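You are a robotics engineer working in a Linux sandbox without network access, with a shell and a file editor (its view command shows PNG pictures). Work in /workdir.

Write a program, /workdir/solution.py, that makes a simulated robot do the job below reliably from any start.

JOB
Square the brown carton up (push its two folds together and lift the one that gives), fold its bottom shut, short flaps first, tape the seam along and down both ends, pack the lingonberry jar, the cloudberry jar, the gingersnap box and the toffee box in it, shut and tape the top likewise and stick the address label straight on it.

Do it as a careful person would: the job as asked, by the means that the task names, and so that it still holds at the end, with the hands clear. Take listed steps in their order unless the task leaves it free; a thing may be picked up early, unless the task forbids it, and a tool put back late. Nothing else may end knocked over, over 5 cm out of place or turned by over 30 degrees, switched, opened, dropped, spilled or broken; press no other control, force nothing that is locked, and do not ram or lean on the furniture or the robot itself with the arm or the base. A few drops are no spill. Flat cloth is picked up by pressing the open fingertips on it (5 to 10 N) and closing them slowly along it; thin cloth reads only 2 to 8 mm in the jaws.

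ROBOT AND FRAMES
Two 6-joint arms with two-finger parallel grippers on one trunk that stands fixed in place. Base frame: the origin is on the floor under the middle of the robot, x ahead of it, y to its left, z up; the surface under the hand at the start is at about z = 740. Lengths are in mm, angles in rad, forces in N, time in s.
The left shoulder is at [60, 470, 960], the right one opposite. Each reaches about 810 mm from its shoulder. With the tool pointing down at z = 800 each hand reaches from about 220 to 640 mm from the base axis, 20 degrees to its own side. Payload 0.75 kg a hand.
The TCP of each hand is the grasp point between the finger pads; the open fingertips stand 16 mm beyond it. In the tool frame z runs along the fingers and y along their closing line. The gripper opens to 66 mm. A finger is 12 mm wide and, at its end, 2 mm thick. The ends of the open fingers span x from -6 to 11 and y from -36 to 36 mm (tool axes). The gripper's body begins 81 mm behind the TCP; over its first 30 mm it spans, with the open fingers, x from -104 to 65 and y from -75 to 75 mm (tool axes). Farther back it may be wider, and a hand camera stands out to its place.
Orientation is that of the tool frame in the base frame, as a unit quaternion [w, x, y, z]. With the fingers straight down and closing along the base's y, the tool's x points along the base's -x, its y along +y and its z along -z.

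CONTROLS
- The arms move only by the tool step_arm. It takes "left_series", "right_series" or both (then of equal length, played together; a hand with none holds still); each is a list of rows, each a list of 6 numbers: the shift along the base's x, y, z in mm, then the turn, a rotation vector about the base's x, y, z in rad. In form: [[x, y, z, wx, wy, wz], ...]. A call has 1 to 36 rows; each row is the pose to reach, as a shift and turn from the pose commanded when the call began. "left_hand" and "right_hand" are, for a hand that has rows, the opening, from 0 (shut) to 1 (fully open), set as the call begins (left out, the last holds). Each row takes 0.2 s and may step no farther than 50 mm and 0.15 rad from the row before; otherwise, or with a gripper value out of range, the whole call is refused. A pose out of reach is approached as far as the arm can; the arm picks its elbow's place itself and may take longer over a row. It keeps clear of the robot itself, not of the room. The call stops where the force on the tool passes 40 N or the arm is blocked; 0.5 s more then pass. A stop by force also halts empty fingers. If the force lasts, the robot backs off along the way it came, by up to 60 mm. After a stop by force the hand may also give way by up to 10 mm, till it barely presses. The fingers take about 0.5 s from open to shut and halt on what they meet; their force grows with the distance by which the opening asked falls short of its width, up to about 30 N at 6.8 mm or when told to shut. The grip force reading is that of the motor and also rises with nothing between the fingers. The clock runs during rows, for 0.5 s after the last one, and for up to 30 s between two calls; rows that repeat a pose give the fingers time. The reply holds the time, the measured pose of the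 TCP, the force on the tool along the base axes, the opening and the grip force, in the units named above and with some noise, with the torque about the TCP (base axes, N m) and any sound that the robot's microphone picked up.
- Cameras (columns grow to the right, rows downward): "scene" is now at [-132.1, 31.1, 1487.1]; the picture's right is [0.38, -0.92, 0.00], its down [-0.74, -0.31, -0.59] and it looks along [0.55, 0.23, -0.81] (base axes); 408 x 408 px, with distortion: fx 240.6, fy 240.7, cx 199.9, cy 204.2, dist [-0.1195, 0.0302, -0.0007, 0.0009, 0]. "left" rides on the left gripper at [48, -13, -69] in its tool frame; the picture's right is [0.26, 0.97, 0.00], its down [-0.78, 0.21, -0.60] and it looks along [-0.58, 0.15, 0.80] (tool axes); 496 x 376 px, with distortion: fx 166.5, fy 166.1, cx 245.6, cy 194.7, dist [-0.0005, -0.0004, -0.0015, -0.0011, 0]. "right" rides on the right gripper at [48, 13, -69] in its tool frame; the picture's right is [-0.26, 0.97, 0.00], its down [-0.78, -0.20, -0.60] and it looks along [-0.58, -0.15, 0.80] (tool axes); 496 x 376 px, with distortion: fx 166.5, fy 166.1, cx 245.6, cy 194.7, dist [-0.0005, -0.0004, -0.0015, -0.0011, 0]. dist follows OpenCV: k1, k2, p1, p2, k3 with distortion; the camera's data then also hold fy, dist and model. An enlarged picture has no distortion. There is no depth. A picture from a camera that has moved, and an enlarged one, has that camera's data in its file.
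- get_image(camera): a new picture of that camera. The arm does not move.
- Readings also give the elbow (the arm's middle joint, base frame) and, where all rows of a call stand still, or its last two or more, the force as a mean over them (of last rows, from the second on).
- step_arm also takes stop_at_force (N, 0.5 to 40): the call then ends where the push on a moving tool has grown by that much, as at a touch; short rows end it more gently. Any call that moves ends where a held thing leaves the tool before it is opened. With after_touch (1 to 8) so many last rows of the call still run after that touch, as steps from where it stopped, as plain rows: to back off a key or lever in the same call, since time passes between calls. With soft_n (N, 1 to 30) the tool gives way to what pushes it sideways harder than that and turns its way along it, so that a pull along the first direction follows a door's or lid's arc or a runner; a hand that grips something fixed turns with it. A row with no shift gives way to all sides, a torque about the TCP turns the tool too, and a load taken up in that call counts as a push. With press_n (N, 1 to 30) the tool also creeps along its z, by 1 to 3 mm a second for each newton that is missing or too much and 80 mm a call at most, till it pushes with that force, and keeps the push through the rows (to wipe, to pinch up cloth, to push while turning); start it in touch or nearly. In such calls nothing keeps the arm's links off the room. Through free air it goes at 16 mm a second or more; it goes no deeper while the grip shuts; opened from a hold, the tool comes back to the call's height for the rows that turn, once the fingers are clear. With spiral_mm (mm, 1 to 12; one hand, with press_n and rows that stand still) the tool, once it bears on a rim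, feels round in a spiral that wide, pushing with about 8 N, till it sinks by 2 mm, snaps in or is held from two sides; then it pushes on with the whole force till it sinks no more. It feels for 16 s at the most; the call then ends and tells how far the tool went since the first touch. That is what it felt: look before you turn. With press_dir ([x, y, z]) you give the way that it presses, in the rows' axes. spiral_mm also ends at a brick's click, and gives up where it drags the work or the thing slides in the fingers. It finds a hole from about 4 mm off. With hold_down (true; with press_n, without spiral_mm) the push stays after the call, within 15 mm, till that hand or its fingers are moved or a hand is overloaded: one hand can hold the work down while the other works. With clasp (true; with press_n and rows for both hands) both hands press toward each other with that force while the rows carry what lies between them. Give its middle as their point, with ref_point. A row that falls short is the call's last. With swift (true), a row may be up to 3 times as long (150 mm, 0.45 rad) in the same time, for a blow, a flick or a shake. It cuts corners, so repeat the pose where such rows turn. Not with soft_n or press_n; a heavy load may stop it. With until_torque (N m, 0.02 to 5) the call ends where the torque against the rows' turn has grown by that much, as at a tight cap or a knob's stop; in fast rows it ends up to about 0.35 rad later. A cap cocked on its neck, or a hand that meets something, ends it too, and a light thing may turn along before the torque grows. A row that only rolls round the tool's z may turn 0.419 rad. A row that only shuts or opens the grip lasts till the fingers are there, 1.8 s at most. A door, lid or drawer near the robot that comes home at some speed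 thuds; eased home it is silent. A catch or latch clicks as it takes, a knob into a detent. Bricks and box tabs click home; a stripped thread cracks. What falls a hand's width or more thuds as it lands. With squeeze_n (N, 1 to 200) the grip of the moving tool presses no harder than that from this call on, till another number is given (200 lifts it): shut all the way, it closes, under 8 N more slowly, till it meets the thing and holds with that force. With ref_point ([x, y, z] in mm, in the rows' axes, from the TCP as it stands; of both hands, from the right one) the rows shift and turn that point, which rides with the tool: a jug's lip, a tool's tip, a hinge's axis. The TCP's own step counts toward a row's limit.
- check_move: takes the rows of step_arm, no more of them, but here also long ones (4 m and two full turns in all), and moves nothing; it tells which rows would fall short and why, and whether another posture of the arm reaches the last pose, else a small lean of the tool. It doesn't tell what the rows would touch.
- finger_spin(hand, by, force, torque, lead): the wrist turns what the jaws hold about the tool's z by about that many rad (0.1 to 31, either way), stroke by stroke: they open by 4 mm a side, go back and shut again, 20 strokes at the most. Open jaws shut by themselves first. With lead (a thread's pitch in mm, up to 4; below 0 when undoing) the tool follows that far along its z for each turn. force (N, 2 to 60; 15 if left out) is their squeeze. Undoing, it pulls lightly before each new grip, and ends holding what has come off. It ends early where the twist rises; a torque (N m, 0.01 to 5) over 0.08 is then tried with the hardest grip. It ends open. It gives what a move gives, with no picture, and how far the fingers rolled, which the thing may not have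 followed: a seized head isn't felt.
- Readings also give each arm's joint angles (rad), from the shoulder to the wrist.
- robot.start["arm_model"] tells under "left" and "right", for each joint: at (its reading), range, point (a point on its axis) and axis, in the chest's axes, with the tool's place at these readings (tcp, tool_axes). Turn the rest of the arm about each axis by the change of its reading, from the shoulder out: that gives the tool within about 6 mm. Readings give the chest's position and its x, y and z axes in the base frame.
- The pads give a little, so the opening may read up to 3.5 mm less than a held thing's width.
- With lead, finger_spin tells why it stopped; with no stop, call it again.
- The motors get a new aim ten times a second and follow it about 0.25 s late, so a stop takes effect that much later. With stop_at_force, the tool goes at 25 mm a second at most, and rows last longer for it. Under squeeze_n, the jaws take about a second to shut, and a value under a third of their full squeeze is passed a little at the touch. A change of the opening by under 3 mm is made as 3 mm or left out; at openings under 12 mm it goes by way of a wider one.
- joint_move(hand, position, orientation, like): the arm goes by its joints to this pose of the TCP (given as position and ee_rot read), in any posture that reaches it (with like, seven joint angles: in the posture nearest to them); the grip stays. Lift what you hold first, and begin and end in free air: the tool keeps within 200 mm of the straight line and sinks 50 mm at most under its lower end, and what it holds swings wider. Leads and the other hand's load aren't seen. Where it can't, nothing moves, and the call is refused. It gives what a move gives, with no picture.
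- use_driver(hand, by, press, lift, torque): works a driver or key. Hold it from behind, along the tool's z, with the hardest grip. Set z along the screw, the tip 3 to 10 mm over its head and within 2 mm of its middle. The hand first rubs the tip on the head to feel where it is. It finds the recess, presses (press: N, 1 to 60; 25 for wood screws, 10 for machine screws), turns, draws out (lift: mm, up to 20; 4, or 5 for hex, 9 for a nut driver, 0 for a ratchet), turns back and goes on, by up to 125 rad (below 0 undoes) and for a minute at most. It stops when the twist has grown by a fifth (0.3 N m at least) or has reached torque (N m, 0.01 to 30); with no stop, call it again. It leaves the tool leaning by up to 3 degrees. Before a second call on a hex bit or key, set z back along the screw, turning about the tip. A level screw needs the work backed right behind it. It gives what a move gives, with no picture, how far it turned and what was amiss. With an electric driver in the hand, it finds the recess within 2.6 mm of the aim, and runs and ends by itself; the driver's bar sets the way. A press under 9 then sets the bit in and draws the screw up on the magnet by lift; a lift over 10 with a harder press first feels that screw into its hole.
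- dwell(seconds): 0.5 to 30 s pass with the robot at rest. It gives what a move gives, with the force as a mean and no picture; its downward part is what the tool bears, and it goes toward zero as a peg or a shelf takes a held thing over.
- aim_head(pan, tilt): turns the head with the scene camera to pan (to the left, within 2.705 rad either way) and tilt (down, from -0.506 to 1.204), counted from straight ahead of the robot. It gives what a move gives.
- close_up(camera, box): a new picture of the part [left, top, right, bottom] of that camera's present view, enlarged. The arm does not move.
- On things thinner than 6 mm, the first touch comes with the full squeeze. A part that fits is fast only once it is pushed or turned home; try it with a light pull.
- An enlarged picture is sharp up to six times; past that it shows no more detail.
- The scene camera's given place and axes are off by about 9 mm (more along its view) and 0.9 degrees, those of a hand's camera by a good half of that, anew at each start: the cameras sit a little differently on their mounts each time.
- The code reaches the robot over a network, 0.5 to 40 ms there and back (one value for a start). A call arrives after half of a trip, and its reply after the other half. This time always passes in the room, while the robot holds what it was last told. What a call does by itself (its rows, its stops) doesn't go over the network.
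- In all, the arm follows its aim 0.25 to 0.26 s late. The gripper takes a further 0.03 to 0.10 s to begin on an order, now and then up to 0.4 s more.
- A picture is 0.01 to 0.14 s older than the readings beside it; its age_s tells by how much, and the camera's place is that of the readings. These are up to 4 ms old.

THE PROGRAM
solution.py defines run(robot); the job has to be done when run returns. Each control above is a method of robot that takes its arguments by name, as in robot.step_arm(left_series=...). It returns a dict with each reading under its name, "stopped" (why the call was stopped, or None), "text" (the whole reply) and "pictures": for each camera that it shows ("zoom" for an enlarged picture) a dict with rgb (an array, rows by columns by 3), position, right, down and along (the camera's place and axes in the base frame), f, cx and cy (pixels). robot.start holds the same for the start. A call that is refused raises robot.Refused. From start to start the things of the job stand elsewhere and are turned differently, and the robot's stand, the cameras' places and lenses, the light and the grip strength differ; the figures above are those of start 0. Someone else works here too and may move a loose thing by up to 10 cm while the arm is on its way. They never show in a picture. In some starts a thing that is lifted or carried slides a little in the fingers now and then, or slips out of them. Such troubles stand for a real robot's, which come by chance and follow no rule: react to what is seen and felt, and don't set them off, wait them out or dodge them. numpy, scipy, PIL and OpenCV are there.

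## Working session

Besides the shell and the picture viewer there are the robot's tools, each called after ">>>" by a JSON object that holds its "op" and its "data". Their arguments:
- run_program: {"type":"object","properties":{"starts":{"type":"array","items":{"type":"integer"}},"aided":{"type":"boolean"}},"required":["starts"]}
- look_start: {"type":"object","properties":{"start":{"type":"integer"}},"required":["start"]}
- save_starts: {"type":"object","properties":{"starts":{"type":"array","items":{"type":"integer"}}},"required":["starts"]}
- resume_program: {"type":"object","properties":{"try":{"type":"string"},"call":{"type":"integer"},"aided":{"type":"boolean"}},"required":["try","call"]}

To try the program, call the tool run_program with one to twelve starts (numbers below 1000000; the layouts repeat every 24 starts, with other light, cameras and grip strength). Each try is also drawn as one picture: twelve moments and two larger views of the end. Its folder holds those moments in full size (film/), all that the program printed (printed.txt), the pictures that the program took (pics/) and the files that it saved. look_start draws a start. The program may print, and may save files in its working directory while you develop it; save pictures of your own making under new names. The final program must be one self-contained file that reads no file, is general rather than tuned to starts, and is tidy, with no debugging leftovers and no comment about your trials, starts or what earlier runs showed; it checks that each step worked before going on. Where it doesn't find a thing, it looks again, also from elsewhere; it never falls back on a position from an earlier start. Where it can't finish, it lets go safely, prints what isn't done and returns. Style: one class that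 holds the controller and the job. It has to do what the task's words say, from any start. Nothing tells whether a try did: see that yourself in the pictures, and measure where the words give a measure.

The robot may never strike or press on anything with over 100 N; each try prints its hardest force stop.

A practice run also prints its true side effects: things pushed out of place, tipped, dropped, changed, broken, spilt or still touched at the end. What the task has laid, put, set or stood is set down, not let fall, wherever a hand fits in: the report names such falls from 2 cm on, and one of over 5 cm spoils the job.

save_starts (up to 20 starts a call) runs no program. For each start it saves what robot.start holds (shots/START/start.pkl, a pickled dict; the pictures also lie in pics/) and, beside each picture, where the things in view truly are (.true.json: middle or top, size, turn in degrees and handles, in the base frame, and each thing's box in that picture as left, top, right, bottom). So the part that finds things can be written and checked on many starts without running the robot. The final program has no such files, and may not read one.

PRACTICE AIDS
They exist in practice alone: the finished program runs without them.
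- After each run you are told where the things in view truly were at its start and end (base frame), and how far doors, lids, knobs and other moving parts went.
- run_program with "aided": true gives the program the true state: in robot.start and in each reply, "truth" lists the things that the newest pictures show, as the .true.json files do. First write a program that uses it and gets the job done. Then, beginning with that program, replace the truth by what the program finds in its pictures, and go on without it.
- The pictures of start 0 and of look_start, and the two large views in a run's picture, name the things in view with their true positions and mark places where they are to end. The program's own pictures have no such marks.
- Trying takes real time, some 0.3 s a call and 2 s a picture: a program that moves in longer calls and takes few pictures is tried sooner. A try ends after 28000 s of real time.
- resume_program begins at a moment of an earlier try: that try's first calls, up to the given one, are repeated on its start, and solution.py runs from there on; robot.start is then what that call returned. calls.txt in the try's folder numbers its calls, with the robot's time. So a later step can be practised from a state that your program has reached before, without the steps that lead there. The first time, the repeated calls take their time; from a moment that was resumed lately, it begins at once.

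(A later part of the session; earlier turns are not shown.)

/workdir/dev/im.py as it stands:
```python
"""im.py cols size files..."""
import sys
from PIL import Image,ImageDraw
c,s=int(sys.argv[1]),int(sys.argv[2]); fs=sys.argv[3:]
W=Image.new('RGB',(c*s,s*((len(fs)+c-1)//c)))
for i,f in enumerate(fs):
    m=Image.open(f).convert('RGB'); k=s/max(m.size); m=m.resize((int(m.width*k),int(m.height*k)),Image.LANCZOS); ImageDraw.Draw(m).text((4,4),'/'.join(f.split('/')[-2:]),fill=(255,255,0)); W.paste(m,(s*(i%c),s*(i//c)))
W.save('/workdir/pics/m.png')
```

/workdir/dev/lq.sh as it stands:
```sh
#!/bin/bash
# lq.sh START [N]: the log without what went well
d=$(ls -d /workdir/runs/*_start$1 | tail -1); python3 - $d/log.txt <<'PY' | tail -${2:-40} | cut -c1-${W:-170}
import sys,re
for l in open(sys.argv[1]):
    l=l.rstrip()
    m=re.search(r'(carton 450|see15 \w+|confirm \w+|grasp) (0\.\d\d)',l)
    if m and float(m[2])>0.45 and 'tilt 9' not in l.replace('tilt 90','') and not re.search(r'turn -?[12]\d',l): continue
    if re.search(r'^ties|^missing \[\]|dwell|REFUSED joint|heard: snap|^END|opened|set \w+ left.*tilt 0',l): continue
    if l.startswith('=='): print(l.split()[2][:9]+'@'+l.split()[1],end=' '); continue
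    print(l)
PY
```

```bash
cd /workdir/dev; cat c6_see.py; cat dev.py
```

```text
# Colours as logarithms beside the table's wood: lightness, red over green and green over blue, and how far they may stray.
HUES = {'card': ((-0.12, -0.01, -0.03), (0.35, 0.06, 0.12)), 'blue': ((-0.35, -0.58, -0.74), (0.5, 0.22, 0.25)),
        'green': ((-0.25, -0.5, -0.12), (0.5, 0.15, 0.2)), 'gold': ((-0.15, 0.03, 0.57), (0.6, 0.1, 0.25), (0.2, -0.17, 0.2), (0.3, 0.08, 0.25)),
        'white': ((0.58, -0.24, -0.32), (0.3, 0.12, 0.18)), 'dark': ((-0.35, -0.28, -0.39), (0.35, 0.1, 0.14)),
        'tape': ((-0.38, 0.18, 0.42), (0.45, 0.1, 0.22))}
# The height of each thing's frame above the table, and the turns in which it is sought.
THINGS = {'carton': (0, -90, 50), 'gun': (GUN_HEIGHT, 0, 60), 'label': (75, -90, 50), 'leaflet': (0, -90, 40), 'tub': (0, 0, 30),
          **{name: (8 + SIZES[name][2] / 2, 0, 90 * ('box' in name)) for name in ITEMS}, 'board': (4, 0, 90)}
BULK = {'gun': GUN, 'label': [block((-60, -35, -75), (60, 85, 0)), block((-38, -57, -2), (38, 0, 0))],
        'leaflet': placed((np.zeros(3), rx(-15)), [block((-215, 0, 0), (215, 20, 280))]),
        'tub': [block((-135, -85, 0), (135, 85, 85))], 'board': [block((-110, -85, -4), (110, 85, 4))]}


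def polyline(*corners, step=12.0):
    """Points along edges, each with the edge's direction."""
    lines = []
    for a, b in zip(np.array(corners, float), np.array(corners[1:], float)):
        count = math.ceil(np.linalg.norm(b - a) / step)
        lines += [np.r_[a + (b - a) * (k + 0.5) / count, unit(b - a)] for k in range(count)]
    return np.array(lines)


def rectangle(x0, y0, x1, y1, z, step=12.0):
    return polyline((x0, y0, z), (x1, y0, z), (x1, y1, z), (x0, y1, z), (x0, y0, z), step=step)


def circle(x, y, z, radius, count=20):
    return np.array([(x + radius * cos(a), y + radius * sin(a), z, -sin(a), cos(a), 0) for a in np.arange(count) * 360 / count])


def box_edges(box, step):
    middle, axes, (x, y, z) = box
    edges = np.concatenate([rectangle(-x, -y, x, y, -z, step), rectangle(-x, -y, x, y, z, step)]
                           + [polyline((u, v, -z), (u, v, z), step=step) for u in (-x, x) for v in (-y, y)])
    return moved((middle, axes), edges)


def moved(frame, edges):
    return np.hstack([frame[0] + edges[:, :3] @ frame[1].T, edges[:, 3:] @ frame[1].T])


def hidden(eye, points, boxes):
    """Which points lie behind boxes, seen from the eye."""
    behind = np.zeros(len(points), bool)
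    for middle, axes, half in boxes:
        start, way = (eye - middle) @ axes, (points - eye) @ axes + 1e-9
        a, b = (-half - start) / way, (half - start) / way
        enter, leave = np.minimum(a, b).max(axis=1), np.minimum(np.maximum(a, b).min(axis=1), 1)
        behind |= (leave - np.maximum(enter, 0)) * np.linalg.norm(way, axis=1) > 1.0
    return behind


def marks_of(name):
    """How a thing looks from above, in its own frame: its edges, and spots by their hue."""
    if 'jar' in name:
        return circle(0, 0, 33, 21.7), {'gold': np.r_[circle(0, 0, 33, 16, 8), circle(0, 0, 33, 6, 3)]}
    if 'box' in name:
        x, y, z = SIZES[name] / 2
        return (np.r_[rectangle(-x, -y, x, y, z, 9), rectangle(-0.84 * x, -0.72 * y, 0.84 * x, 0.72 * y, z, 16)],
                {'blue' if 'ginger' in name else 'green': rectangle(-0.92 * x, -0.86 * y, 0.92 * x, 0.86 * y, z, 14)})
    if name == 'board':
        return rectangle(-110, -85, 110, 85, 4, 16), {'dark': rectangle(-103, -78, 103, 78, 4, 30)}
    if name == 'label':
        return (np.r_[rectangle(-38, -57, 38, 57, 0), polyline((-60, -30, 0), (-60, 85, 0), (60, 85, 0), (60, -30, 0), step=18)],
                {'white': rectangle(-34, -53, 34, 53, 0, 30), 'dark': polyline((-50, -25, 0), (-50, 72, 0), (50, 72, 0), (50, -25, 0), step=25)})
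    if name == 'gun':
        return (np.r_[circle(40, 8.5, 25, 54), circle(40, 8.5, 26, 35), polyline((-150, -29, 15), (-20, -29, 15)), polyline((-150, -7, 15), (-20, -7, 15))],
                {'tape': circle(40, 8.5, 25, 45, 10), 'blue': np.r_[circle(40, 8.5, 26, 24, 6), polyline((-150, -18, 18), (-20, -18, 18), step=15)]})
    if name == 'leaflet':
        back = rx(75)
        return (moved((np.zeros(3), back), polyline((-210, 120, 0), (-210, 0, 0), (210, 0, 0), (210, 120, 0), step=20)),
                {'white': moved((np.zeros(3), back), polyline((-190, 110, 0), (-190, 22, 0), (190, 22, 0), (190, 110, 0), step=30))})
    if name == 'tub':
        return rectangle(-130, -80, 130, 80, 66, 20), {'white': polyline((120, 80, 40), (-130, 80, 40), (-130, -70, 40), step=25)}
    slots = [polyline((x, s * 55, 12), (x, s * 120, 12), step=9) for x in (37.5, 42.5) for s in (1, -1)]
    return (np.concatenate([polyline((40, 119, 12), (-98, 119, 7), (-98, -119, 7), (40, -119, 12), (238, -119, 12), (238, 119, 12), (40, 119, 12), step=16), *slots]),
            {'card': np.r_[rectangle(-85, -105, 225, 105, 10, 60), rectangle(-30, -25, 170, 25, 10, 70)]})


class Sight:
    MAP_ORIGIN, MAP_STEP, MAP_SIZE = vec(900, 720, TABLE), 1.5, (510, 1120)

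    # ----------------------------------------------------------------- sight

    def prepared(self, view, camera='scene'):
        """A view without distortion, with its colours beside the wood's and with the directions of its edges."""
        rgb = view['rgb']
        if 'dist' in view:
            matrix = np.array([[view['f'], 0, view['cx']], [0, view['fy'], view['cy']], [0, 0, 1]])
            rgb = cv2.undistort(rgb, matrix, np.array(view['dist'], float))
        colours = ((np.log(rgb + np.float32(10)) - self.wood[camera]) @ np.array([[1 / 3, 1, 0], [1 / 3, -1, 1], [1 / 3, 0, -1]])).astype(np.float32)
        smooth = cv2.GaussianBlur(colours, (0, 0), 0.9)
        gx, gy = (cv2.Sobel(smooth, -1, *order) * np.float32((1, 1.6, 1)) / 8 for order in ((1, 0), (0, 1)))
        xx, yy, xy = (gx * gx).sum(axis=2), (gy * gy).sum(axis=2), (gx * gy).sum(axis=2)
        edges = np.dstack([yy - xx, -2 * xy]) / (cv2.GaussianBlur(xx + yy, (0, 0), 2) + 0.02**2)[..., None]
        return {**{k: v for k, v in view.items() if k != 'dist'}, 'rgb': rgb, 'colours': smooth, 'edges': edges / 2, 'layers': {}}

    @staticmethod
    def layer(view, name, blur):
        """The view's edges, or its likeness to a hue, blurred by so many pixels."""
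        blur = 1.4 ** round(math.log(max(blur, 0.5), 1.4))
        if (name, blur) not in view['layers']:
            if name == 'edges':
                plain = view['edges'] * math.hypot(1, blur / 1.3)
            else:
                plain = np.max([np.exp(-0.5 * (((view['colours'] - middle) / spread)**2).sum(axis=2))
                                for middle, spread in np.reshape(np.float32(HUES[name]), (-1, 2, 3))], axis=0)
            view['layers'][name, blur] = cv2.GaussianBlur(plain, (0, 0), blur)
        return view['layers'][name, blur]

    def likeness(self, view, marks, origins, axes, coarse=0.0):
        """How well marks that are placed at each of the frames fit the view: about 1 at best, and 0 by chance."""
        camera = np.array([view['f'] * view['right'] + view['cx'] * view['along'],
                           view.get('fy', view['f']) * view['down'] + view['cy'] * view['along'], view['along']])
        turned, shift = (camera @ axes).astype(np.float32), ((origins - view['position']) @ camera.T).astype(np.float32)[..., None]
        blur = 0.45 * coarse * view['f'] / np.median(shift[:, 2])

        def read(name, points, blur):
            u, v, w = np.moveaxis(turned @ points[:, :3].T.astype(np.float32) + shift, 1, 0)
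            w = np.maximum(w, 1)
            u, v = u / w, v / w
            return u, v, cv2.remap(self.layer(view, name, blur), u, v, cv2.INTER_LINEAR)

        edges, spots = marks
        u, v, seen = read('edges', edges, blur)
        du, dv, dw = np.moveaxis(turned @ edges[:, 3:].T.astype(np.float32), 1, 0)
        du, dv = du - u * dw, dv - v * dw
        score = np.clip((seen[..., 0] * (du * du - dv * dv) + seen[..., 1] * 2 * du * dv) / (du * du + dv * dv + 1e-6), -0.2, 1).mean(axis=1)
        if not spots:
            return score
        return 0.5 * score + 0.5 * np.mean([read(hue, points, blur / 3)[2].mean(axis=1) for hue, points in spots.items()], axis=0)

    def align(self, sights, frame, reach, swing):
        """Shift a frame in its plane by up to `reach` and turn it by up to `swing` degrees, till the marks of each
        (view, marks) fit best: the score and the frame."""
        radius = max(np.linalg.norm(marks[0][:, :2], axis=1).max() for _, marks in sights)
        step = min(np.clip(radius / 9, 6, 16), max(np.max(reach) / 8, 3))
        steps = vec(step, step, math.degrees(step / radius) * (swing > 0))
        limits = np.r_[np.broadcast_to(reach, 2), swing]
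        moves = np.stack(np.meshgrid(*[np.linspace(-m, m, 1 + 2 * math.ceil(m / max(s, 1e-6))) for m, s in zip(limits, steps)]), -1).reshape(-1, 3)
        around = np.array(list(itertools.product((-1, 0, 1), repeat=3)))
        for keep in (150, 60, 25, 10, 4, 2, 1):
            scores = np.concatenate([np.mean([self.likeness(view, marks, frame[0] + part[:, :2] @ frame[1][:, :2].T, frame[1] @ rz(part[:, 2]), steps[0])
                                              for view, marks in sights], axis=0) for part in np.array_split(moves, 1 + len(moves) // 4000)])
            best = np.argsort(-scores)[:keep]
            score, move = scores[best[0]], moves[best[0]]
            steps = steps / 2
            moves = np.unique((moves[best, None] + around * steps).reshape(-1, 3).round(3), axis=0)
        return float(score), within(frame, (vec(*move[:2], 0), rz(move[2])))

    def map_grid(self):
        v, u = np.mgrid[:self.MAP_SIZE[0], :self.MAP_SIZE[1]]
        return self.MAP_ORIGIN - self.MAP_STEP * np.dstack([v, u, 0 * u])

    @staticmethod
    def mosaic(views, grid):
        rgb = np.zeros(grid.shape, np.uint8)
        for view in views:
            part = resample(view, grid)
            seen = cv2.erode(part.max(axis=2), np.ones((5, 5), np.uint8)) > 0
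            rgb[seen] = part[seen]
        return rgb

    def chart(self, views):
        """Pictures that were taken from one place, put together as the view of a camera that looks straight down."""
        eye = views[0]['position']
        row, column, height = (self.MAP_ORIGIN - eye) / self.MAP_STEP
        return {'rgb': self.mosaic(views, self.map_grid()), 'position': eye, 'right': vec(0, -1, 0), 'down': vec(-1, 0, 0),
                'along': -UP, 'f': -height, 'cx': column, 'cy': row}

    def wood_colour(self, pictures):
        return np.median(np.log(np.concatenate([rgb[self.grain(rgb)[1] > 0] for rgb in pictures]) + np.float32(10)), axis=0)

    def zoom(self, point, width):
        """An enlarged picture from the head, of so many mm round a point."""
        view = self.corrected('scene', self.overview)
        half = min(200, width / 2 * view['f'] / np.linalg.norm(point - view['position']))
        u, v = np.clip(project(view, point)[0], half + 1, view['rgb'].shape[0] - 1 - half)
        return self.enlarged('scene', (u - half, v - half, u + half, v + half))

    def table_pictures(self):
        return [self.zoom(vec(440, y, TABLE), width) for y, width in ((-100, 1500), (-450, 560), (370, 540), (-40, 500))]

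    def locate(self, view, name):
        """The score and frame of a thing, wherever it is on the table; a jar isn't sought where the other one stands."""
        height, yaw, swing = THINGS[name]
        if name == ITEMS[3] and ITEMS[2] in self.things:
            u, v = project(view, self.things[ITEMS[2]][0] + 33 * UP)[0].astype(int)
            view = {**view, 'colours': cv2.circle(view['colours'].copy(), (u, v), 25, (0, 0, 0), -1), 'layers': {}}
        middle, reach = vec(500, -130), (730, 300) if yaw else (300, 730)
        if name in ITEMS[2:] + ('board',) and self.things.keys() & ITEMS:
            middle, reach = np.mean([self.things[n][0][:2] for n in self.things.keys() & ITEMS], axis=0), 30 if name == 'board' else 230
        return self.align([(view, marks_of(name))], (vec(*middle, TABLE + height), rz(yaw)), reach, swing)

    def find_table_edge(self, view):
        """Nothing may be set down nearer than where the wood begins, if that is in sight."""
        wooden = (np.abs(view['colours'][:, 200:800, 1:]) < (0.1, 0.15)).all(axis=2).mean(axis=1) > 0.3
        edge = self.MAP_ORIGIN[0] - self.MAP_STEP * np.flatnonzero(np.convolve(wooden, np.ones(21), 'same') > 10.5)[-1]
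        self.world['gap'] = [block((0, -900, 0), (edge, 900, TABLE + 2))] if edge > 235 else []

    def set_thing(self, name, frame):
        self.things[name] = frame
        if name == 'carton':
            self.set_carton(lying_carton(*frame[0][:2], yaw_of(frame), 2.0))
        else:
            self.world[name] = item_boxes(name, frame) if name in ITEMS else placed(frame, BULK[name])

    def survey(self, pictures):
        """Find everything on the table."""
        view = self.chart([self.corrected('scene', p) for p in pictures])
        self.wood.setdefault('scene', self.wood_colour([view['rgb'][150:430, 150:900]]))
        view = self.prepared(view)
        self.find_table_edge(view)
        for name in THINGS:
            score, frame = self.locate(view, name)
            self.note(name, score, frame)
            if score > (0.2 if name == 'board' else 0.4):
                self.set_thing(name, frame)
import pickle, time, json, os
np.set_printoptions(precision=1, suppress=True, linewidth=170)
TRACE=[]
class Dev:
    n=0
    def call(self,name,**k):
        self.n+=1
        try: r=super().call(name,**k)
        except self.robot.Refused as e: print('REFUSED',name,str(e)[:200]); raise
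        if not hasattr(self,'truth'): self.truth={}
        self.take_truth(r)
        if 'left_position' in r: TRACE.append(dict(n=self.n,name=name,t=r['time_s'],stop=r['stopped'],heard=self.heard(),floor=(self.carton or {}).get('floor'),**{h:dict(q=self.joints(h),aim=self.aim[h].copy(),read=self.read_joints(h),slack=self.slack[h].copy(),trim=self.trim[h].copy(),err=self.joint_error[h].copy(),moved=h+'_series' in k,F=np.array(r[h+'_ft_force']),T=np.array(r[h+'_wrist_torque']),w=r[h+'_gripper_width']) for h in HANDS}))
        if r.get('stopped'): print('STOP',self.n,r['stopped'][:90])
        for l in r['text'].split('\n'):
            if not l.startswith(('time_s','left_','right_','chest','head pan','left joints','right joints','picture','truth','taken','stops so far','stopped in')) and 'heard: rip' not in l and 'times; it has' not in l and l.strip() and name!='check_move' and not self.mock(): print('  >>',self.n,l[:200])
        return r
    def take_truth(self,r):
        if r.get('truth'):
            self.fresh=set()
            for t in r['truth']:
                if getattr(self,'gauge',None):
                    a,d=self.gauge; t=dict(t); f=lambda p:[round(float(v),1) for v in rz(a)@vec(*p)+d]
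                    if 'centre' in t: t['centre']=f(t['centre'])
                    if 'yaw' in t: t['yaw']=round(t['yaw']+a,1)
                    if t.get('handles'): t['handles']=[f(h) for h in t['handles']]
                k=t['name'].replace('brown carton ','').replace('brown ',''); self.truth[k]=t; self.fresh.add(k)
    def free_way(self,hand,goal,*a):
        t=time.time(); w=super().free_way(hand,goal,*a)
        if getattr(self,'verbose',0) or time.time()-t>3: print('   way',hand,'%.1fs'%(time.time()-t),*[np.degrees(q).round().astype(int) for q in [self.aim[hand]]+w])
        return w
    def show(self,*hs,tag=''):
        for h in hs:
            p,R=self.pose(h)
            print(self.n,tag,h[0],'p',p,'lag',self.lag(h),'rot',np.degrees(turn_of(self.aimed(h)[1]@R.T)),'F',np.round(self.reading[h+'_ft_force']),'w',self.width(h),self.reading[h+'_gripper_force'])
    def dump(self,name):
        pickle.dump({k:v for k,v in self.__dict__.items() if k not in('robot','reading','heard','ties','log','last','choose') and not callable(v)},open(name+'.pkl','wb'))
LEAF={0:(175,116,318,117),1:(241,96,385,83),2:(185,92,325,71),3:(218,71,362,50),4:(215,94,357,80),5:(216,85,357,86),6:(218,64,358,80),7:(234,104,378,84),8:(233,55,372,90),9:(215,87,357,89),10:(210,107,348,81),11:(184,105,322,122),12:(172,100,307,128),13:(255,103,395,77),14:(176,52,318,75),15:(217,113,355,96),16:(253,88,394,98),17:(215,107,355,103),18:(162,81,302,63),19:(166,85,306,104),20:(230,78,370,80),21:(250,52,395,53),22:(235,82,376,101),23:(172,65,312,78)}
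class Truth:
    """perception stand-ins"""
    def note(s,name,score,frame):
        k={'label':'address label','gun':'blue tape gun','board':'preserve board'}.get(name,name); t=s.truth.get(k)
        if 'jar' in k and t: t=min([s.truth[j] for j in ITEMS[2:]],key=lambda t:np.linalg.norm(frame[0]-t['centre']))
        if s.joint_error['left'].any() and score<0.55 and name!='board': print('  ',name[:8],'%.2f'%score,*([(frame[0]-t['centre'])[:2],'' if 'jar' in k else round(wrap(yaw_of(frame)-t['yaw'],180),1)] if t else [frame[0][:2]]),end='\n' if name==ITEMS[3] else ';')
    def set_gauge(s):
        P=[(s.things[n][0][:2],vec(*s.truth[k]['centre'][:2])) for n,k in (('carton','carton'),('label','address label'),('gun','blue tape gun'),('toffee box',)*2,('gingersnap box',)*2) if n in s.things and k in s.truth]
        A,Bq=map(np.array,zip(*P)); f=lambda x:(Bq@rz(x[0])[:2,:2].T+x[1:]-A).ravel()
        x=least_squares(f,np.zeros(3),loss='cauchy').x; s.gauge=(x[0],vec(*x[1:],0))
    def mock(s): return type(s.robot).__name__=='Mock'
    def true_world(s,i):
        T=s.truth; fr=lambda t:(vec(*t['centre']),rz(t['yaw']))
        s.set_thing('board',fr(T['preserve board'])); s.things['label']=fr(T['address label'])
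        s.things.update({k:fr(T[k]) for k in ITEMS})
        for k in ITEMS: s.world[k]=item_boxes(k,s.things[k])
        if 'address label' in T: s.world['label']=placed(fr(T['address label']),[block((-60,-35,-75),(60,85,0)),block((-38,-57,-2),(38,0,0))])
        s.things['gun']=fr(T['blue tape gun']); s.world['gun']=placed(s.things['gun'],GUN)
        u=LEAF[i]; p,q=vec(900-3*u[1],700-3*u[0],TABLE),vec(900-3*u[3],700-3*u[2],TABLE)
        s.world['leaflet']=placed(((p+q)/2,rz(bearing(q-p))@rx(-15)),[block((-215,0,0),(215,20,280))])
    def true_carton(s):
        T=s.truth; c=T['carton']; yaw=c['yaw']; x,y,z=c['centre']
        t=[T[k]['now'] for k in('right wall','left wall') if k in s.fresh] or [T.get('left wall',{'now':88})['now']]; t=t[0]
        now=lambda k,e:T.get('%s %s flap'%(k,e),{'now':0})['now']
        if c['tilt']<45: return lying_carton(x,y,yaw,t)
        if c['tilt']>135:
            o=vec(x,y,0)+rz(yaw)@vec(70*cos(t),0,0); k=lying_carton(*(o-rz(yaw)@vec(70*cos(t),0,0))[:2],yaw,t,True); k['upper']=vec(*[now(a,'top') for a in('back','right','front','left')]); return k
        up=1 if z>830 else -1; o=vec(x,y,0)+rz(yaw)@vec(70*cos(t),up*71.75,0)
        if up>0: return standing_carton(o[0],o[1],yaw,BOTTOM_UP,[now(a,'bottom') for a in('front','right','back','left')],t)
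        return standing_carton(o[0],o[1],yaw,UPRIGHT,[now(a,'top') for a in('back','right','front','left')],180-t)
    def record(s,tag,view,**more):
        if s.mock(): return
        view={k:v for k,v in view.items() if k not in('colours','edges','layers')}
        cv2.imwrite('s%03d_%s.png'%(s.n,tag),view['rgb'][...,::-1])
        pickle.dump(dict(tag=tag,view=view,**more,things=dict(s.things),held=dict(s.held),wood=s.wood,truth={k:dict(v) for k,v in s.truth.items()},fresh=set(s.fresh),prior=s.carton,q={h:s.joints(h) for h in HANDS},open={h:s.width(h) for h in HANDS},grasp=s.grasp,world=dict(s.world)),open('d%03d_%s.pkl'%(s.n,tag),'wb'))
    def off(s,c):
        if 'carton' not in s.fresh: return ''
        t=s.true_carton(); r=relative(t['floor'],c['floor'])
        return ' err %s %.0f tilt %d lean %.0f %s'%(r[0][:2].round(),yaw_of(r),s.truth['carton']['tilt'],t['lean'],t['upper'].round())
    def look(s,point,width):
        s.last=super().look(point,width); return s.last
    def note_carton(s,width,score,c,found):
        s.record('carton',s.last)
        print(s.n,'%.0fs carton'%s.reading['time_s'],width,'%.2f'%score,c['floor'][0][:2].round(),round(yaw_of(c['floor'])),'lean %.0f'%c['lean'],c['upper'].round(),'|'+s.off(c))
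    def note_confirm(s,view,found):
        s.record('confirm',view)
        if not found or found[0]<0.42: print(s.n,'  confirm',found and '%.2f'%found[0],s.off(s.carton))
    def note_opened(s,view,scores):
        s.record('up',view); print(s.n,'  opened',np.round(scores,2).tolist(),s.off(s.carton))
    def note_thing(s,name,tag,view,score,frame):
        s.record('thing',view,name=name,how=tag); k={'label':'address label','gun':'blue tape gun'}.get(name,name); t=s.truth.get(k) if k in s.fresh else None
        if 'jar' in k and t: t=min([s.truth[j] for j in ITEMS[2:] if j in s.truth],key=lambda t:np.linalg.norm(frame[0]-t['centre']))
        print(s.n,'  ',tag,name[:6],'%.2f'%score,frame[0][:2].round(),*([(frame[0]-t['centre']).round(),'' if 'jar' in k else round(wrap(yaw_of(frame)-t['yaw'],180)),'tilt',t['tilt']] if t else []))
    def note_set(s,hand,name):
        if s.mock(): return
        s.record('set',s.look_by(hand),name=name,hand=hand); t=s.truth.get(name)
        if 'jar' in name and t: t=min([s.truth[j] for j in ITEMS[2:] if j in s.truth],key=lambda t:np.linalg.norm(s.things[name][0]-t['centre']))
        if t: print(s.n,'   set',name[:6],hand,relative(s.carton['floor'],(vec(*t['centre']),np.eye(3)))[0].round(),round(t['yaw']-yaw_of(s.carton['floor'])),'tilt',t['tilt'])
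    def true_grasp(s):
        g=s.truth.get('blue tape gun')
        if not g or not g.get('handles') or 'blue tape gun' not in s.fresh: return None
        C=vec(*g['centre']); d=unit(vec(*g['handles'][0])-C); p,R=s.pose('right'); y=R@GUN_GRASP[1][:,1]
        z=unit(np.cross(-d,y)); G=np.column_stack([-d,np.cross(z,-d),z])@rz(-math.degrees(math.atan2(18,94)))
        return relative((p,R),(C,G))
    def note_grasp(s,score,g,view):
        t=s.true_grasp(); s.record('grasp2',view,true=t); rl=lambda g:g[0]+g[1]@ROLLER
        print(s.n,'  grasp %.2f'%score,'turn %.0f'%np.degrees(turn_of(g[1]@GUN_GRASP[1].T))[1],'err',t and (rl(g)-rl(t)).round(),'w',s.width('right'))
    def guide(s,*st,**k):
        super().guide(*st,**k)
        if not s.mock() and s.truth and SWIVEL and k.get('force') and (st[-1][0] in(FIRST-12,20,-49,-95,LAST) or st[-1][0] in(92,-134) and 'rip' in s.heard()):
            keep=s.reading; heard=s.heard(); v=s.look_by('right'); t=s.true_grasp(); s.record('rc',v); s.reading=keep
            if t: print(s.n,'     at',st[-1][0],'f %.1f steer %.0f'%(k['force'],s.steer),heard[7:],'w',s.width('right'),'turn %.0f'%np.degrees(turn_of(t[1]@GUN_GRASP[1].T))[1],relative(s.carton['floor'],within(within(s.pose('right'),t),(ROLLER,np.eye(3))))[0].round(),'tilt',s.tilt)
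    def note_clasp(s,paths,k):
        if s.mock() or not CLASP: return
        keep=s.reading; v=s.look(s.pose('left')[0]/2+s.pose('right')[0]/2,450); s.record('clasp',v); s.reading=keep; c=s.truth['carton']; R=s.carton['floor'][1]
        print(s.n,'   clasp',k,'%.0f'%s.reach_across(),*[((s.pose(h)[0]-paths[h][k][0])@R).round().astype(int) for h in HANDS],'tilt',c['tilt'],'yaw',c['yaw'],'z',c['centre'][2])
    def note_tape(s,view,g):
        s.record('tape',view)
        if g.min()<0.3: print(s.n,'  tape',(g*100).round())
    def note_packed(s,name,score):
        if score<0.5: print(s.n,'  packed',name[:6],'%.2f'%score)
    def note_feeder(s,view,w): s.record('feeder',view); print(s.n,'  feeder %.2f'%w)
    def note_label(s,view,score,frame):
        s.record('label',view); t=s.truth.get('address label'); r=relative(s.carton['floor'],frame)
        print(s.n,'  label %.2f'%score,r[0].round(),round(yaw_of(r)),t and (relative(s.carton['floor'],(vec(*t['centre']),np.eye(3)))[0].round(),round(t['yaw']-yaw_of(s.carton['floor'])),t['tilt']))
    def pick(s,what,ways,grips,touch=(),without=(),**options):
        choose=s.choose; got=[]
        def spy(*a,**k): got.append(choose(*a,**k)); return got[-1]
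        s.choose=spy
        try: return super().pick(what,ways,grips,touch,without,**options)
        finally:
            del s.choose
            if got and got[-1][0]<9: print('   pick',what,'%.0f'%got[-1][0],str(got[-1][1])[:70] if "gun back" not in what else "")
    def next_step(s):
        t=time.process_time(); f=super().next_step(); s.dump('at%03d'%s.n)
        print('== %d %s %.0fs cpu %.0f'%(s.n,f.__name__,s.reading['time_s'],time.process_time()),*(['plan %.0f'%(time.process_time()-t)] if time.process_time()-t>5 else []))
        if (f.__name__,s.carton['top'])==UNTIL or f.__name__==UNTIL: raise KeyError('until')
        return f
    def let_everything_go(s):
        if not s.mock(): s.record('mishap',s.look(s.carton['frame'][0],600))
        s.mishaps=getattr(s,'mishaps',0)+1
        if s.mishaps>MISHAPS: raise KeyError('mishaps')
        return super().let_everything_go()
    def get_ready(s):
        if STATE: return
        if s.mock():
            s.overview=s.picture('scene'); s.true_world(layout_of(s)); s.set_carton(s.true_carton()); return
        super().get_ready()
        if s.truth: s.set_gauge()
class Mocked:
    def __getattribute__(s,name):
        if name in MOCKED and type(object.__getattribute__(s,'robot')).__name__=='Mock': return lambda *a:MOCKED[name]
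        return object.__getattribute__(s,name)
    def width(s,hand):
        return HANDLE if s.mock() and hand=='right' and s.opening[hand] in(0,HANDLE) else super().width(hand)
MOCKED=dict(see_carton=None,confirm_carton=None,has_opened=True,see=None,confirm=np.zeros(3),see_grasp=None,is_taped=True,is_packed=True,feeder_is_bare=True,look_by=None,find_label=True,has_item=True,take_stock=None)
UNTIL=None; MISHAPS=2; SWIVEL=False; CLASP=False
LAYC= {0: [434.0, 280.0], 1: [506.0, 215.0], 2: [508.0, 156.0], 3: [518.0, 107.0], 4: [507.0, 249.0], 5: [534.0, 130.0], 6: [517.0, 141.0], 7: [467.0, 62.0], 8: [518.0, 76.0], 9: [484.0, 130.0], 10: [458.0, 92.0], 11: [427.0, 140.0], 12: [446.0, 340.0], 13: [504.0, 106.0], 14: [529.0, 271.0], 15: [519.0, 170.0], 16: [474.0, 16.0], 17: [446.0, 111.0], 18: [515.0, 246.0], 19: [467.0, 262.0], 20: [537.0, 179.0], 21: [592.0, 36.0], 22: [520.0, 124.0], 23: [497.0, 199.0]}
def layout_of(b): return min(LAYC,key=lambda i:np.hypot(*(vec(*LAYC[i])-b.truth['address label']['centre'][:2])))
def quiet(f):
    def run(robot):
        import contextlib,traceback,sys
        if type(robot).__name__=='Mock': return f(robot)
        out=sys.stdout
        with open('log.txt','w',buffering=1) as o, contextlib.redirect_stdout(o):
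            try: f(robot); print('END')
            except Exception as e:
                tb=traceback.extract_tb(e.__traceback__); print('EXC',repr(e),[(t.name,t.lineno) for t in tb][-5:])
        pickle.dump(TRACE,open('trace.pkl','wb'))
        print(''.join(open('log.txt').readlines()[-1:]))
    return run
```

```bash
cd /workdir/dev; grep -n "carton" ../runs/117_start162/log.txt | sed -n 8,16p | cut -c1-200; grep -n "^53[0-9]\|^52[0-9]" ../runs/117_start146/log.txt | cut -c1-200; grep -n "^69[0-9]\|^70[0-9]" ../runs/117_start151/log.txt | cut -c1-200; ls ../runs/117_start162/s21*.png ../runs/117_start146/s53*.png ../runs/117_start151/s69*.png ../runs/117_start151/s70*.png
```

```text
30:212 430s carton 800 0.47 [358. -85.] -49 lean 87 [12. 96. 66. 89.] | err [1. 1.] -0 tilt 90 lean 87 [90. 95. 90. 91.]
31:214 430s carton 1300 0.26 [ 930. -120.] -83 lean 83 [90. 90. 90. 90.] | err [408. 405.] -35 tilt 90 lean 87 [90. 95. 90. 91.]
33:229 471s carton 450 0.47 [358. -85.] -49 lean 87 [12. 97. 66. 89.] | err [1. 1.] -0 tilt 90 lean 87 [90. 95. 90. 91.]
34:231 471s carton 800 0.31 [411.  23.] -83 lean 91 [48. 99. 45. 87.] | err [-44. 112.] -34 tilt 90 lean 87 [90. 95. 90. 91.]
35:233 471s carton 1300 0.39 [ 707. -299.] -90 lean 83 [-51.  96.  49.  -9.] | err [394. 120.] -42 tilt 90 lean 87 [90. 95. 90. 91.]
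37:248 511s carton 450 0.47 [358. -85.] -49 lean 87 [12. 98. 65. 88.] | err [1. 1.] -0 tilt 90 lean 87 [90. 95. 90. 91.]
38:250 511s carton 800 0.31 [411.  23.] -83 lean 91 [48. 98. 45. 85.] | err [-44. 112.] -34 tilt 90 lean 87 [90. 95. 90. 91.]
39:252 511s carton 1300 0.39 [ 707. -299.] -90 lean 83 [-51.  96.  49. -10.] | err [394. 119.] -42 tilt 90 lean 87 [90. 95. 90. 91.]
41:267 551s carton 450 0.46 [359. -85.] -48 lean 87 [12. 99. 66. 89.] | err [2. 1.] -0 tilt 90 lean 87 [90. 95. 90. 91.]
114:527   grasp 0.56 turn -14 err [ 4. -1. -3.] w 21.8
115:534    see15 gun 0.85 [ 411. -441.] [-1.  1.  0.] 0 tilt 0
116:535 1048s carton 450 0.48 [ 349. -148.] -51 lean 91 [90. 90. 90. 89.] | err [0. 2.] -0 tilt 90 lean 92 [90. 90. 90. 90.]
117:537 1048s carton 800 0.49 [ 348. -148.] -51 lean 92 [ 19.  88.  62. -26.] | err [0. 1.] -0 tilt 90 lean 92 [90. 90. 90. 90.]
143:693   grasp 0.59 turn -5 err [ 2.  1. -2.] w 21.7
144:700    see15 gun 0.85 [ 372. -587.] [-1. -2.  0.] 0 tilt 0
145:701 1344s carton 450 0.48 [ 366. -119.] -55 lean 92 [14. 93. 65. 90.] | err [-0.  0.] -0 tilt 90 lean 93 [90. 90. 90. 90.]
../runs/117_start146/s534_thing.png
../runs/117_start146/s535_carton.png
../runs/117_start146/s537_carton.png
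../runs/117_start146/s539_confirm.png
../runs/117_start151/s693_grasp2.png
../runs/117_start151/s700_thing.png
../runs/117_start151/s701_carton.png
../runs/117_start151/s703_confirm.png
../runs/117_start162/s210_carton.png
../runs/117_start162/s212_carton.png
../runs/117_start162/s214_carton.png
../runs/117_start162/s216_confirm.png
```

```bash
cd /workdir/dev; grep -n "^210" ../runs/117_start162/log.txt; python3 im.py 3 500 ../runs/117_start162/s210_carton.png ../runs/117_start146/s535_carton.png ../runs/117_start151/s701_carton.png
```

```text
29:210 430s carton 450 0.47 [358. -85.] -49 lean 87 [90. 90. 90. 90.] | err [2. 1.] -0 tilt 90 lean 87 [90. 95. 90. 91.]
```

View /workdir/pics/m.png

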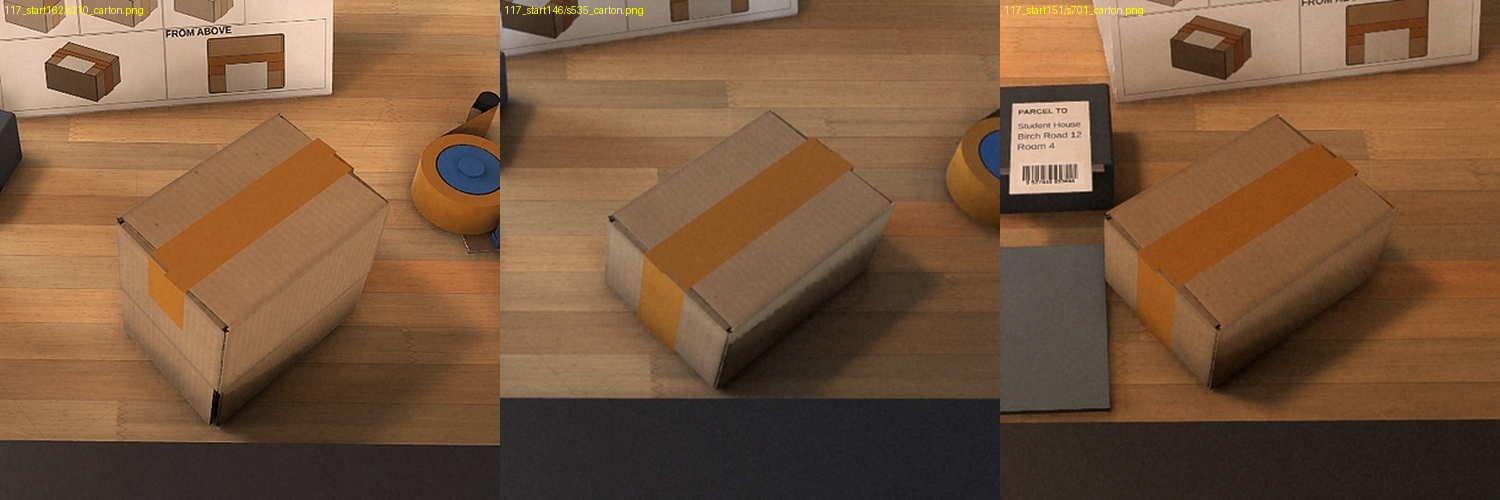

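```bash
cd /workdir/dev; W=190 ./lq.sh 165 200 | head -60; ls ../runs/117_start165/ | grep png | sed -n 20,50p | tr '\n' ' '
```

```text
drag@42 square_up@56    pick square the carton up -6 {'left': (-25, 62, 38), 'right': (-25, 55, 38)}
stand_up@95 stand_up@104 stand_up@118    pick carry the carton -4 1
fold_shor@130 fold_long@140    pick fold a long flap 8 ('left', 1, 0, 40)
tape@155 159    confirm gun 0.42 [ 481. -534.] [-1.  1.  0.] 1 tilt 0
161    confirm gun 0.32 [ 481. -534.] [-0.  1.  0.] 1 tilt 0
   way right 3.5s [-32  36  88  48 104 133] [-46  22  84  95  50 102] [-18  -7 141 -58 -61 102] [ -5  27 130 -38 -71  79]
226   grasp 0.41 turn -7 err [ -3. -14.  26.] w 22.6
243   tape [ 1.  8. 40.]
tape@243 247    confirm gun 0.42 [ 479. -531.] [0. 1. 0.] 1 tilt 0
249    confirm gun 0.31 [ 477. -533.] [-1. -1.  0.] 0 tilt 0
306   grasp 0.34 turn -8 err [ -3. -17.  27.] w 22.7
306   grasp 0.34 turn -8 err [ -3. -17.  27.] w 22.7
STOP 310 stopped in row 16 (right hand): the held thing left the tool; the commanded pose is now th
  >> 310 heard: thud
Mishap: the tape gun has slipped out.
322    see15 gun 0.04 [ 471. -530.]
324    see150 gun 0.10 [ 633. -614.]
326    see600 gun 0.28 [ 566. -220.]
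328    see220 gun 0.16 [ 942. -795.] [ 342. -589.    2.] -57 tilt 176
330    see220 gun 0.21 [ 876. -863.]
332    see220 gun 0.21 [ 670. -314.] [  70. -108.    2.] 28 tilt 176
334    see220 gun 0.29 [ 570. -213.]
337    see220 gun 0.26 [ 632. -174.]
339    see220 gun 0.16 [909. 131.]
341    see220 gun 0.20 [869. 598.]
roll_over@351    pick clasp the carton 8 {'left': (0, 56), 'right': (90, 33)}
stand_up@380 stand_up@389 splay@403 pack@411 pack@428 444    set toffee right [ 57. -29.  25.] 91 tilt 0
pack@448 STOP 457 stopped in row 8 (left hand): the held thing left the tool; the commanded pose is now the
Mishap: the gingersnap box has slipped out.
469    see15 gun 0.04 [ 473. -538.]
471    see150 gun 0.10 [ 633. -614.]
473    see600 gun 0.32 [604.  -9.]
475    see220 gun 0.16 [ 926. -720.] [ 284. -541.    2.] 61 tilt 176
477    see220 gun 0.22 [ 874. -864.]
479    see220 gun 0.25 [ 680. -320.] [  38. -140.    2.] 9 tilt 176
481    see220 gun 0.26 [ 598. -201.]
484    see220 gun 0.27 [610.  -6.]
486    see220 gun 0.18 [899. 120.]
488    see220 gun 0.19 [860. 598.]
pack@493 pack@510 525    set ginger right [-58.  19.  27.] -89 tilt 0
527   packed ginger 0.43
pack@528 pack@545 562    set cloudb right [-9. 35. 37.] -53 tilt 0
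pack@565 pack@582 599    set lingon right [ -1. -32.  36.] -89 tilt 0
fold_shor@602 fold_long@612 tape@626 627    see15 gun 0.04 [ 471. -520.]
629    see150 gun 0.10 [ 633. -614.]
631    see600 gun 0.36 [ 636. -173.]
633    see220 gun 0.16 [ 927. -723.] [ 285. -544.    2.] 59 tilt 176
635    see220 gun 0.22 [ 871. -864.]
637    see220 gun 0.25 [ 680. -320.] [  38. -140.    2.] 10 tilt 176
639    see220 gun 0.35 [ 633. -174.]
642    see220 gun 0.27 [609.  -7.]
644    see220 gun 0.16 [908. 130.]
646    see220 gun 0.19 [862. 598.]
Mishap: the gun is not to be seen.
657    see15 gun 0.04 [ 472. -540.]
659    see150 gun 0.10 [ 633. -614.]
661    see600 gun 0.36 [ 636. -173.]
663    see220 gun 0.16 [ 927. -723.] [ 285. -544.    2.] 59 tilt 176
665    see220 gun 0.22 [ 872. -863.]
667    see220 gun 0.25 [ 680. -319.] [  38. -140.    2.] 10 tilt 176
s167_grasp2.png s171_confirm.png s176_grasp2.png s213_grasp2.png s226_grasp2.png s231_grasp2.png s238_thing.png s239_carton.png s240_tape.png s243_tape.png s244_thing.png s247_thing.png s249_thing.png s255_grasp2.png s259_confirm.png s264_grasp2.png s293_grasp2.png s306_grasp2.png s312_mishap.png s321_carton.png s322_thing.png s324_thing.png s326_thing.png s328_thing.png s330_thing.png s332_thing.png s334_thing.png s337_thing.png s339_thing.png s341_thing.png s343_thing.png 
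```

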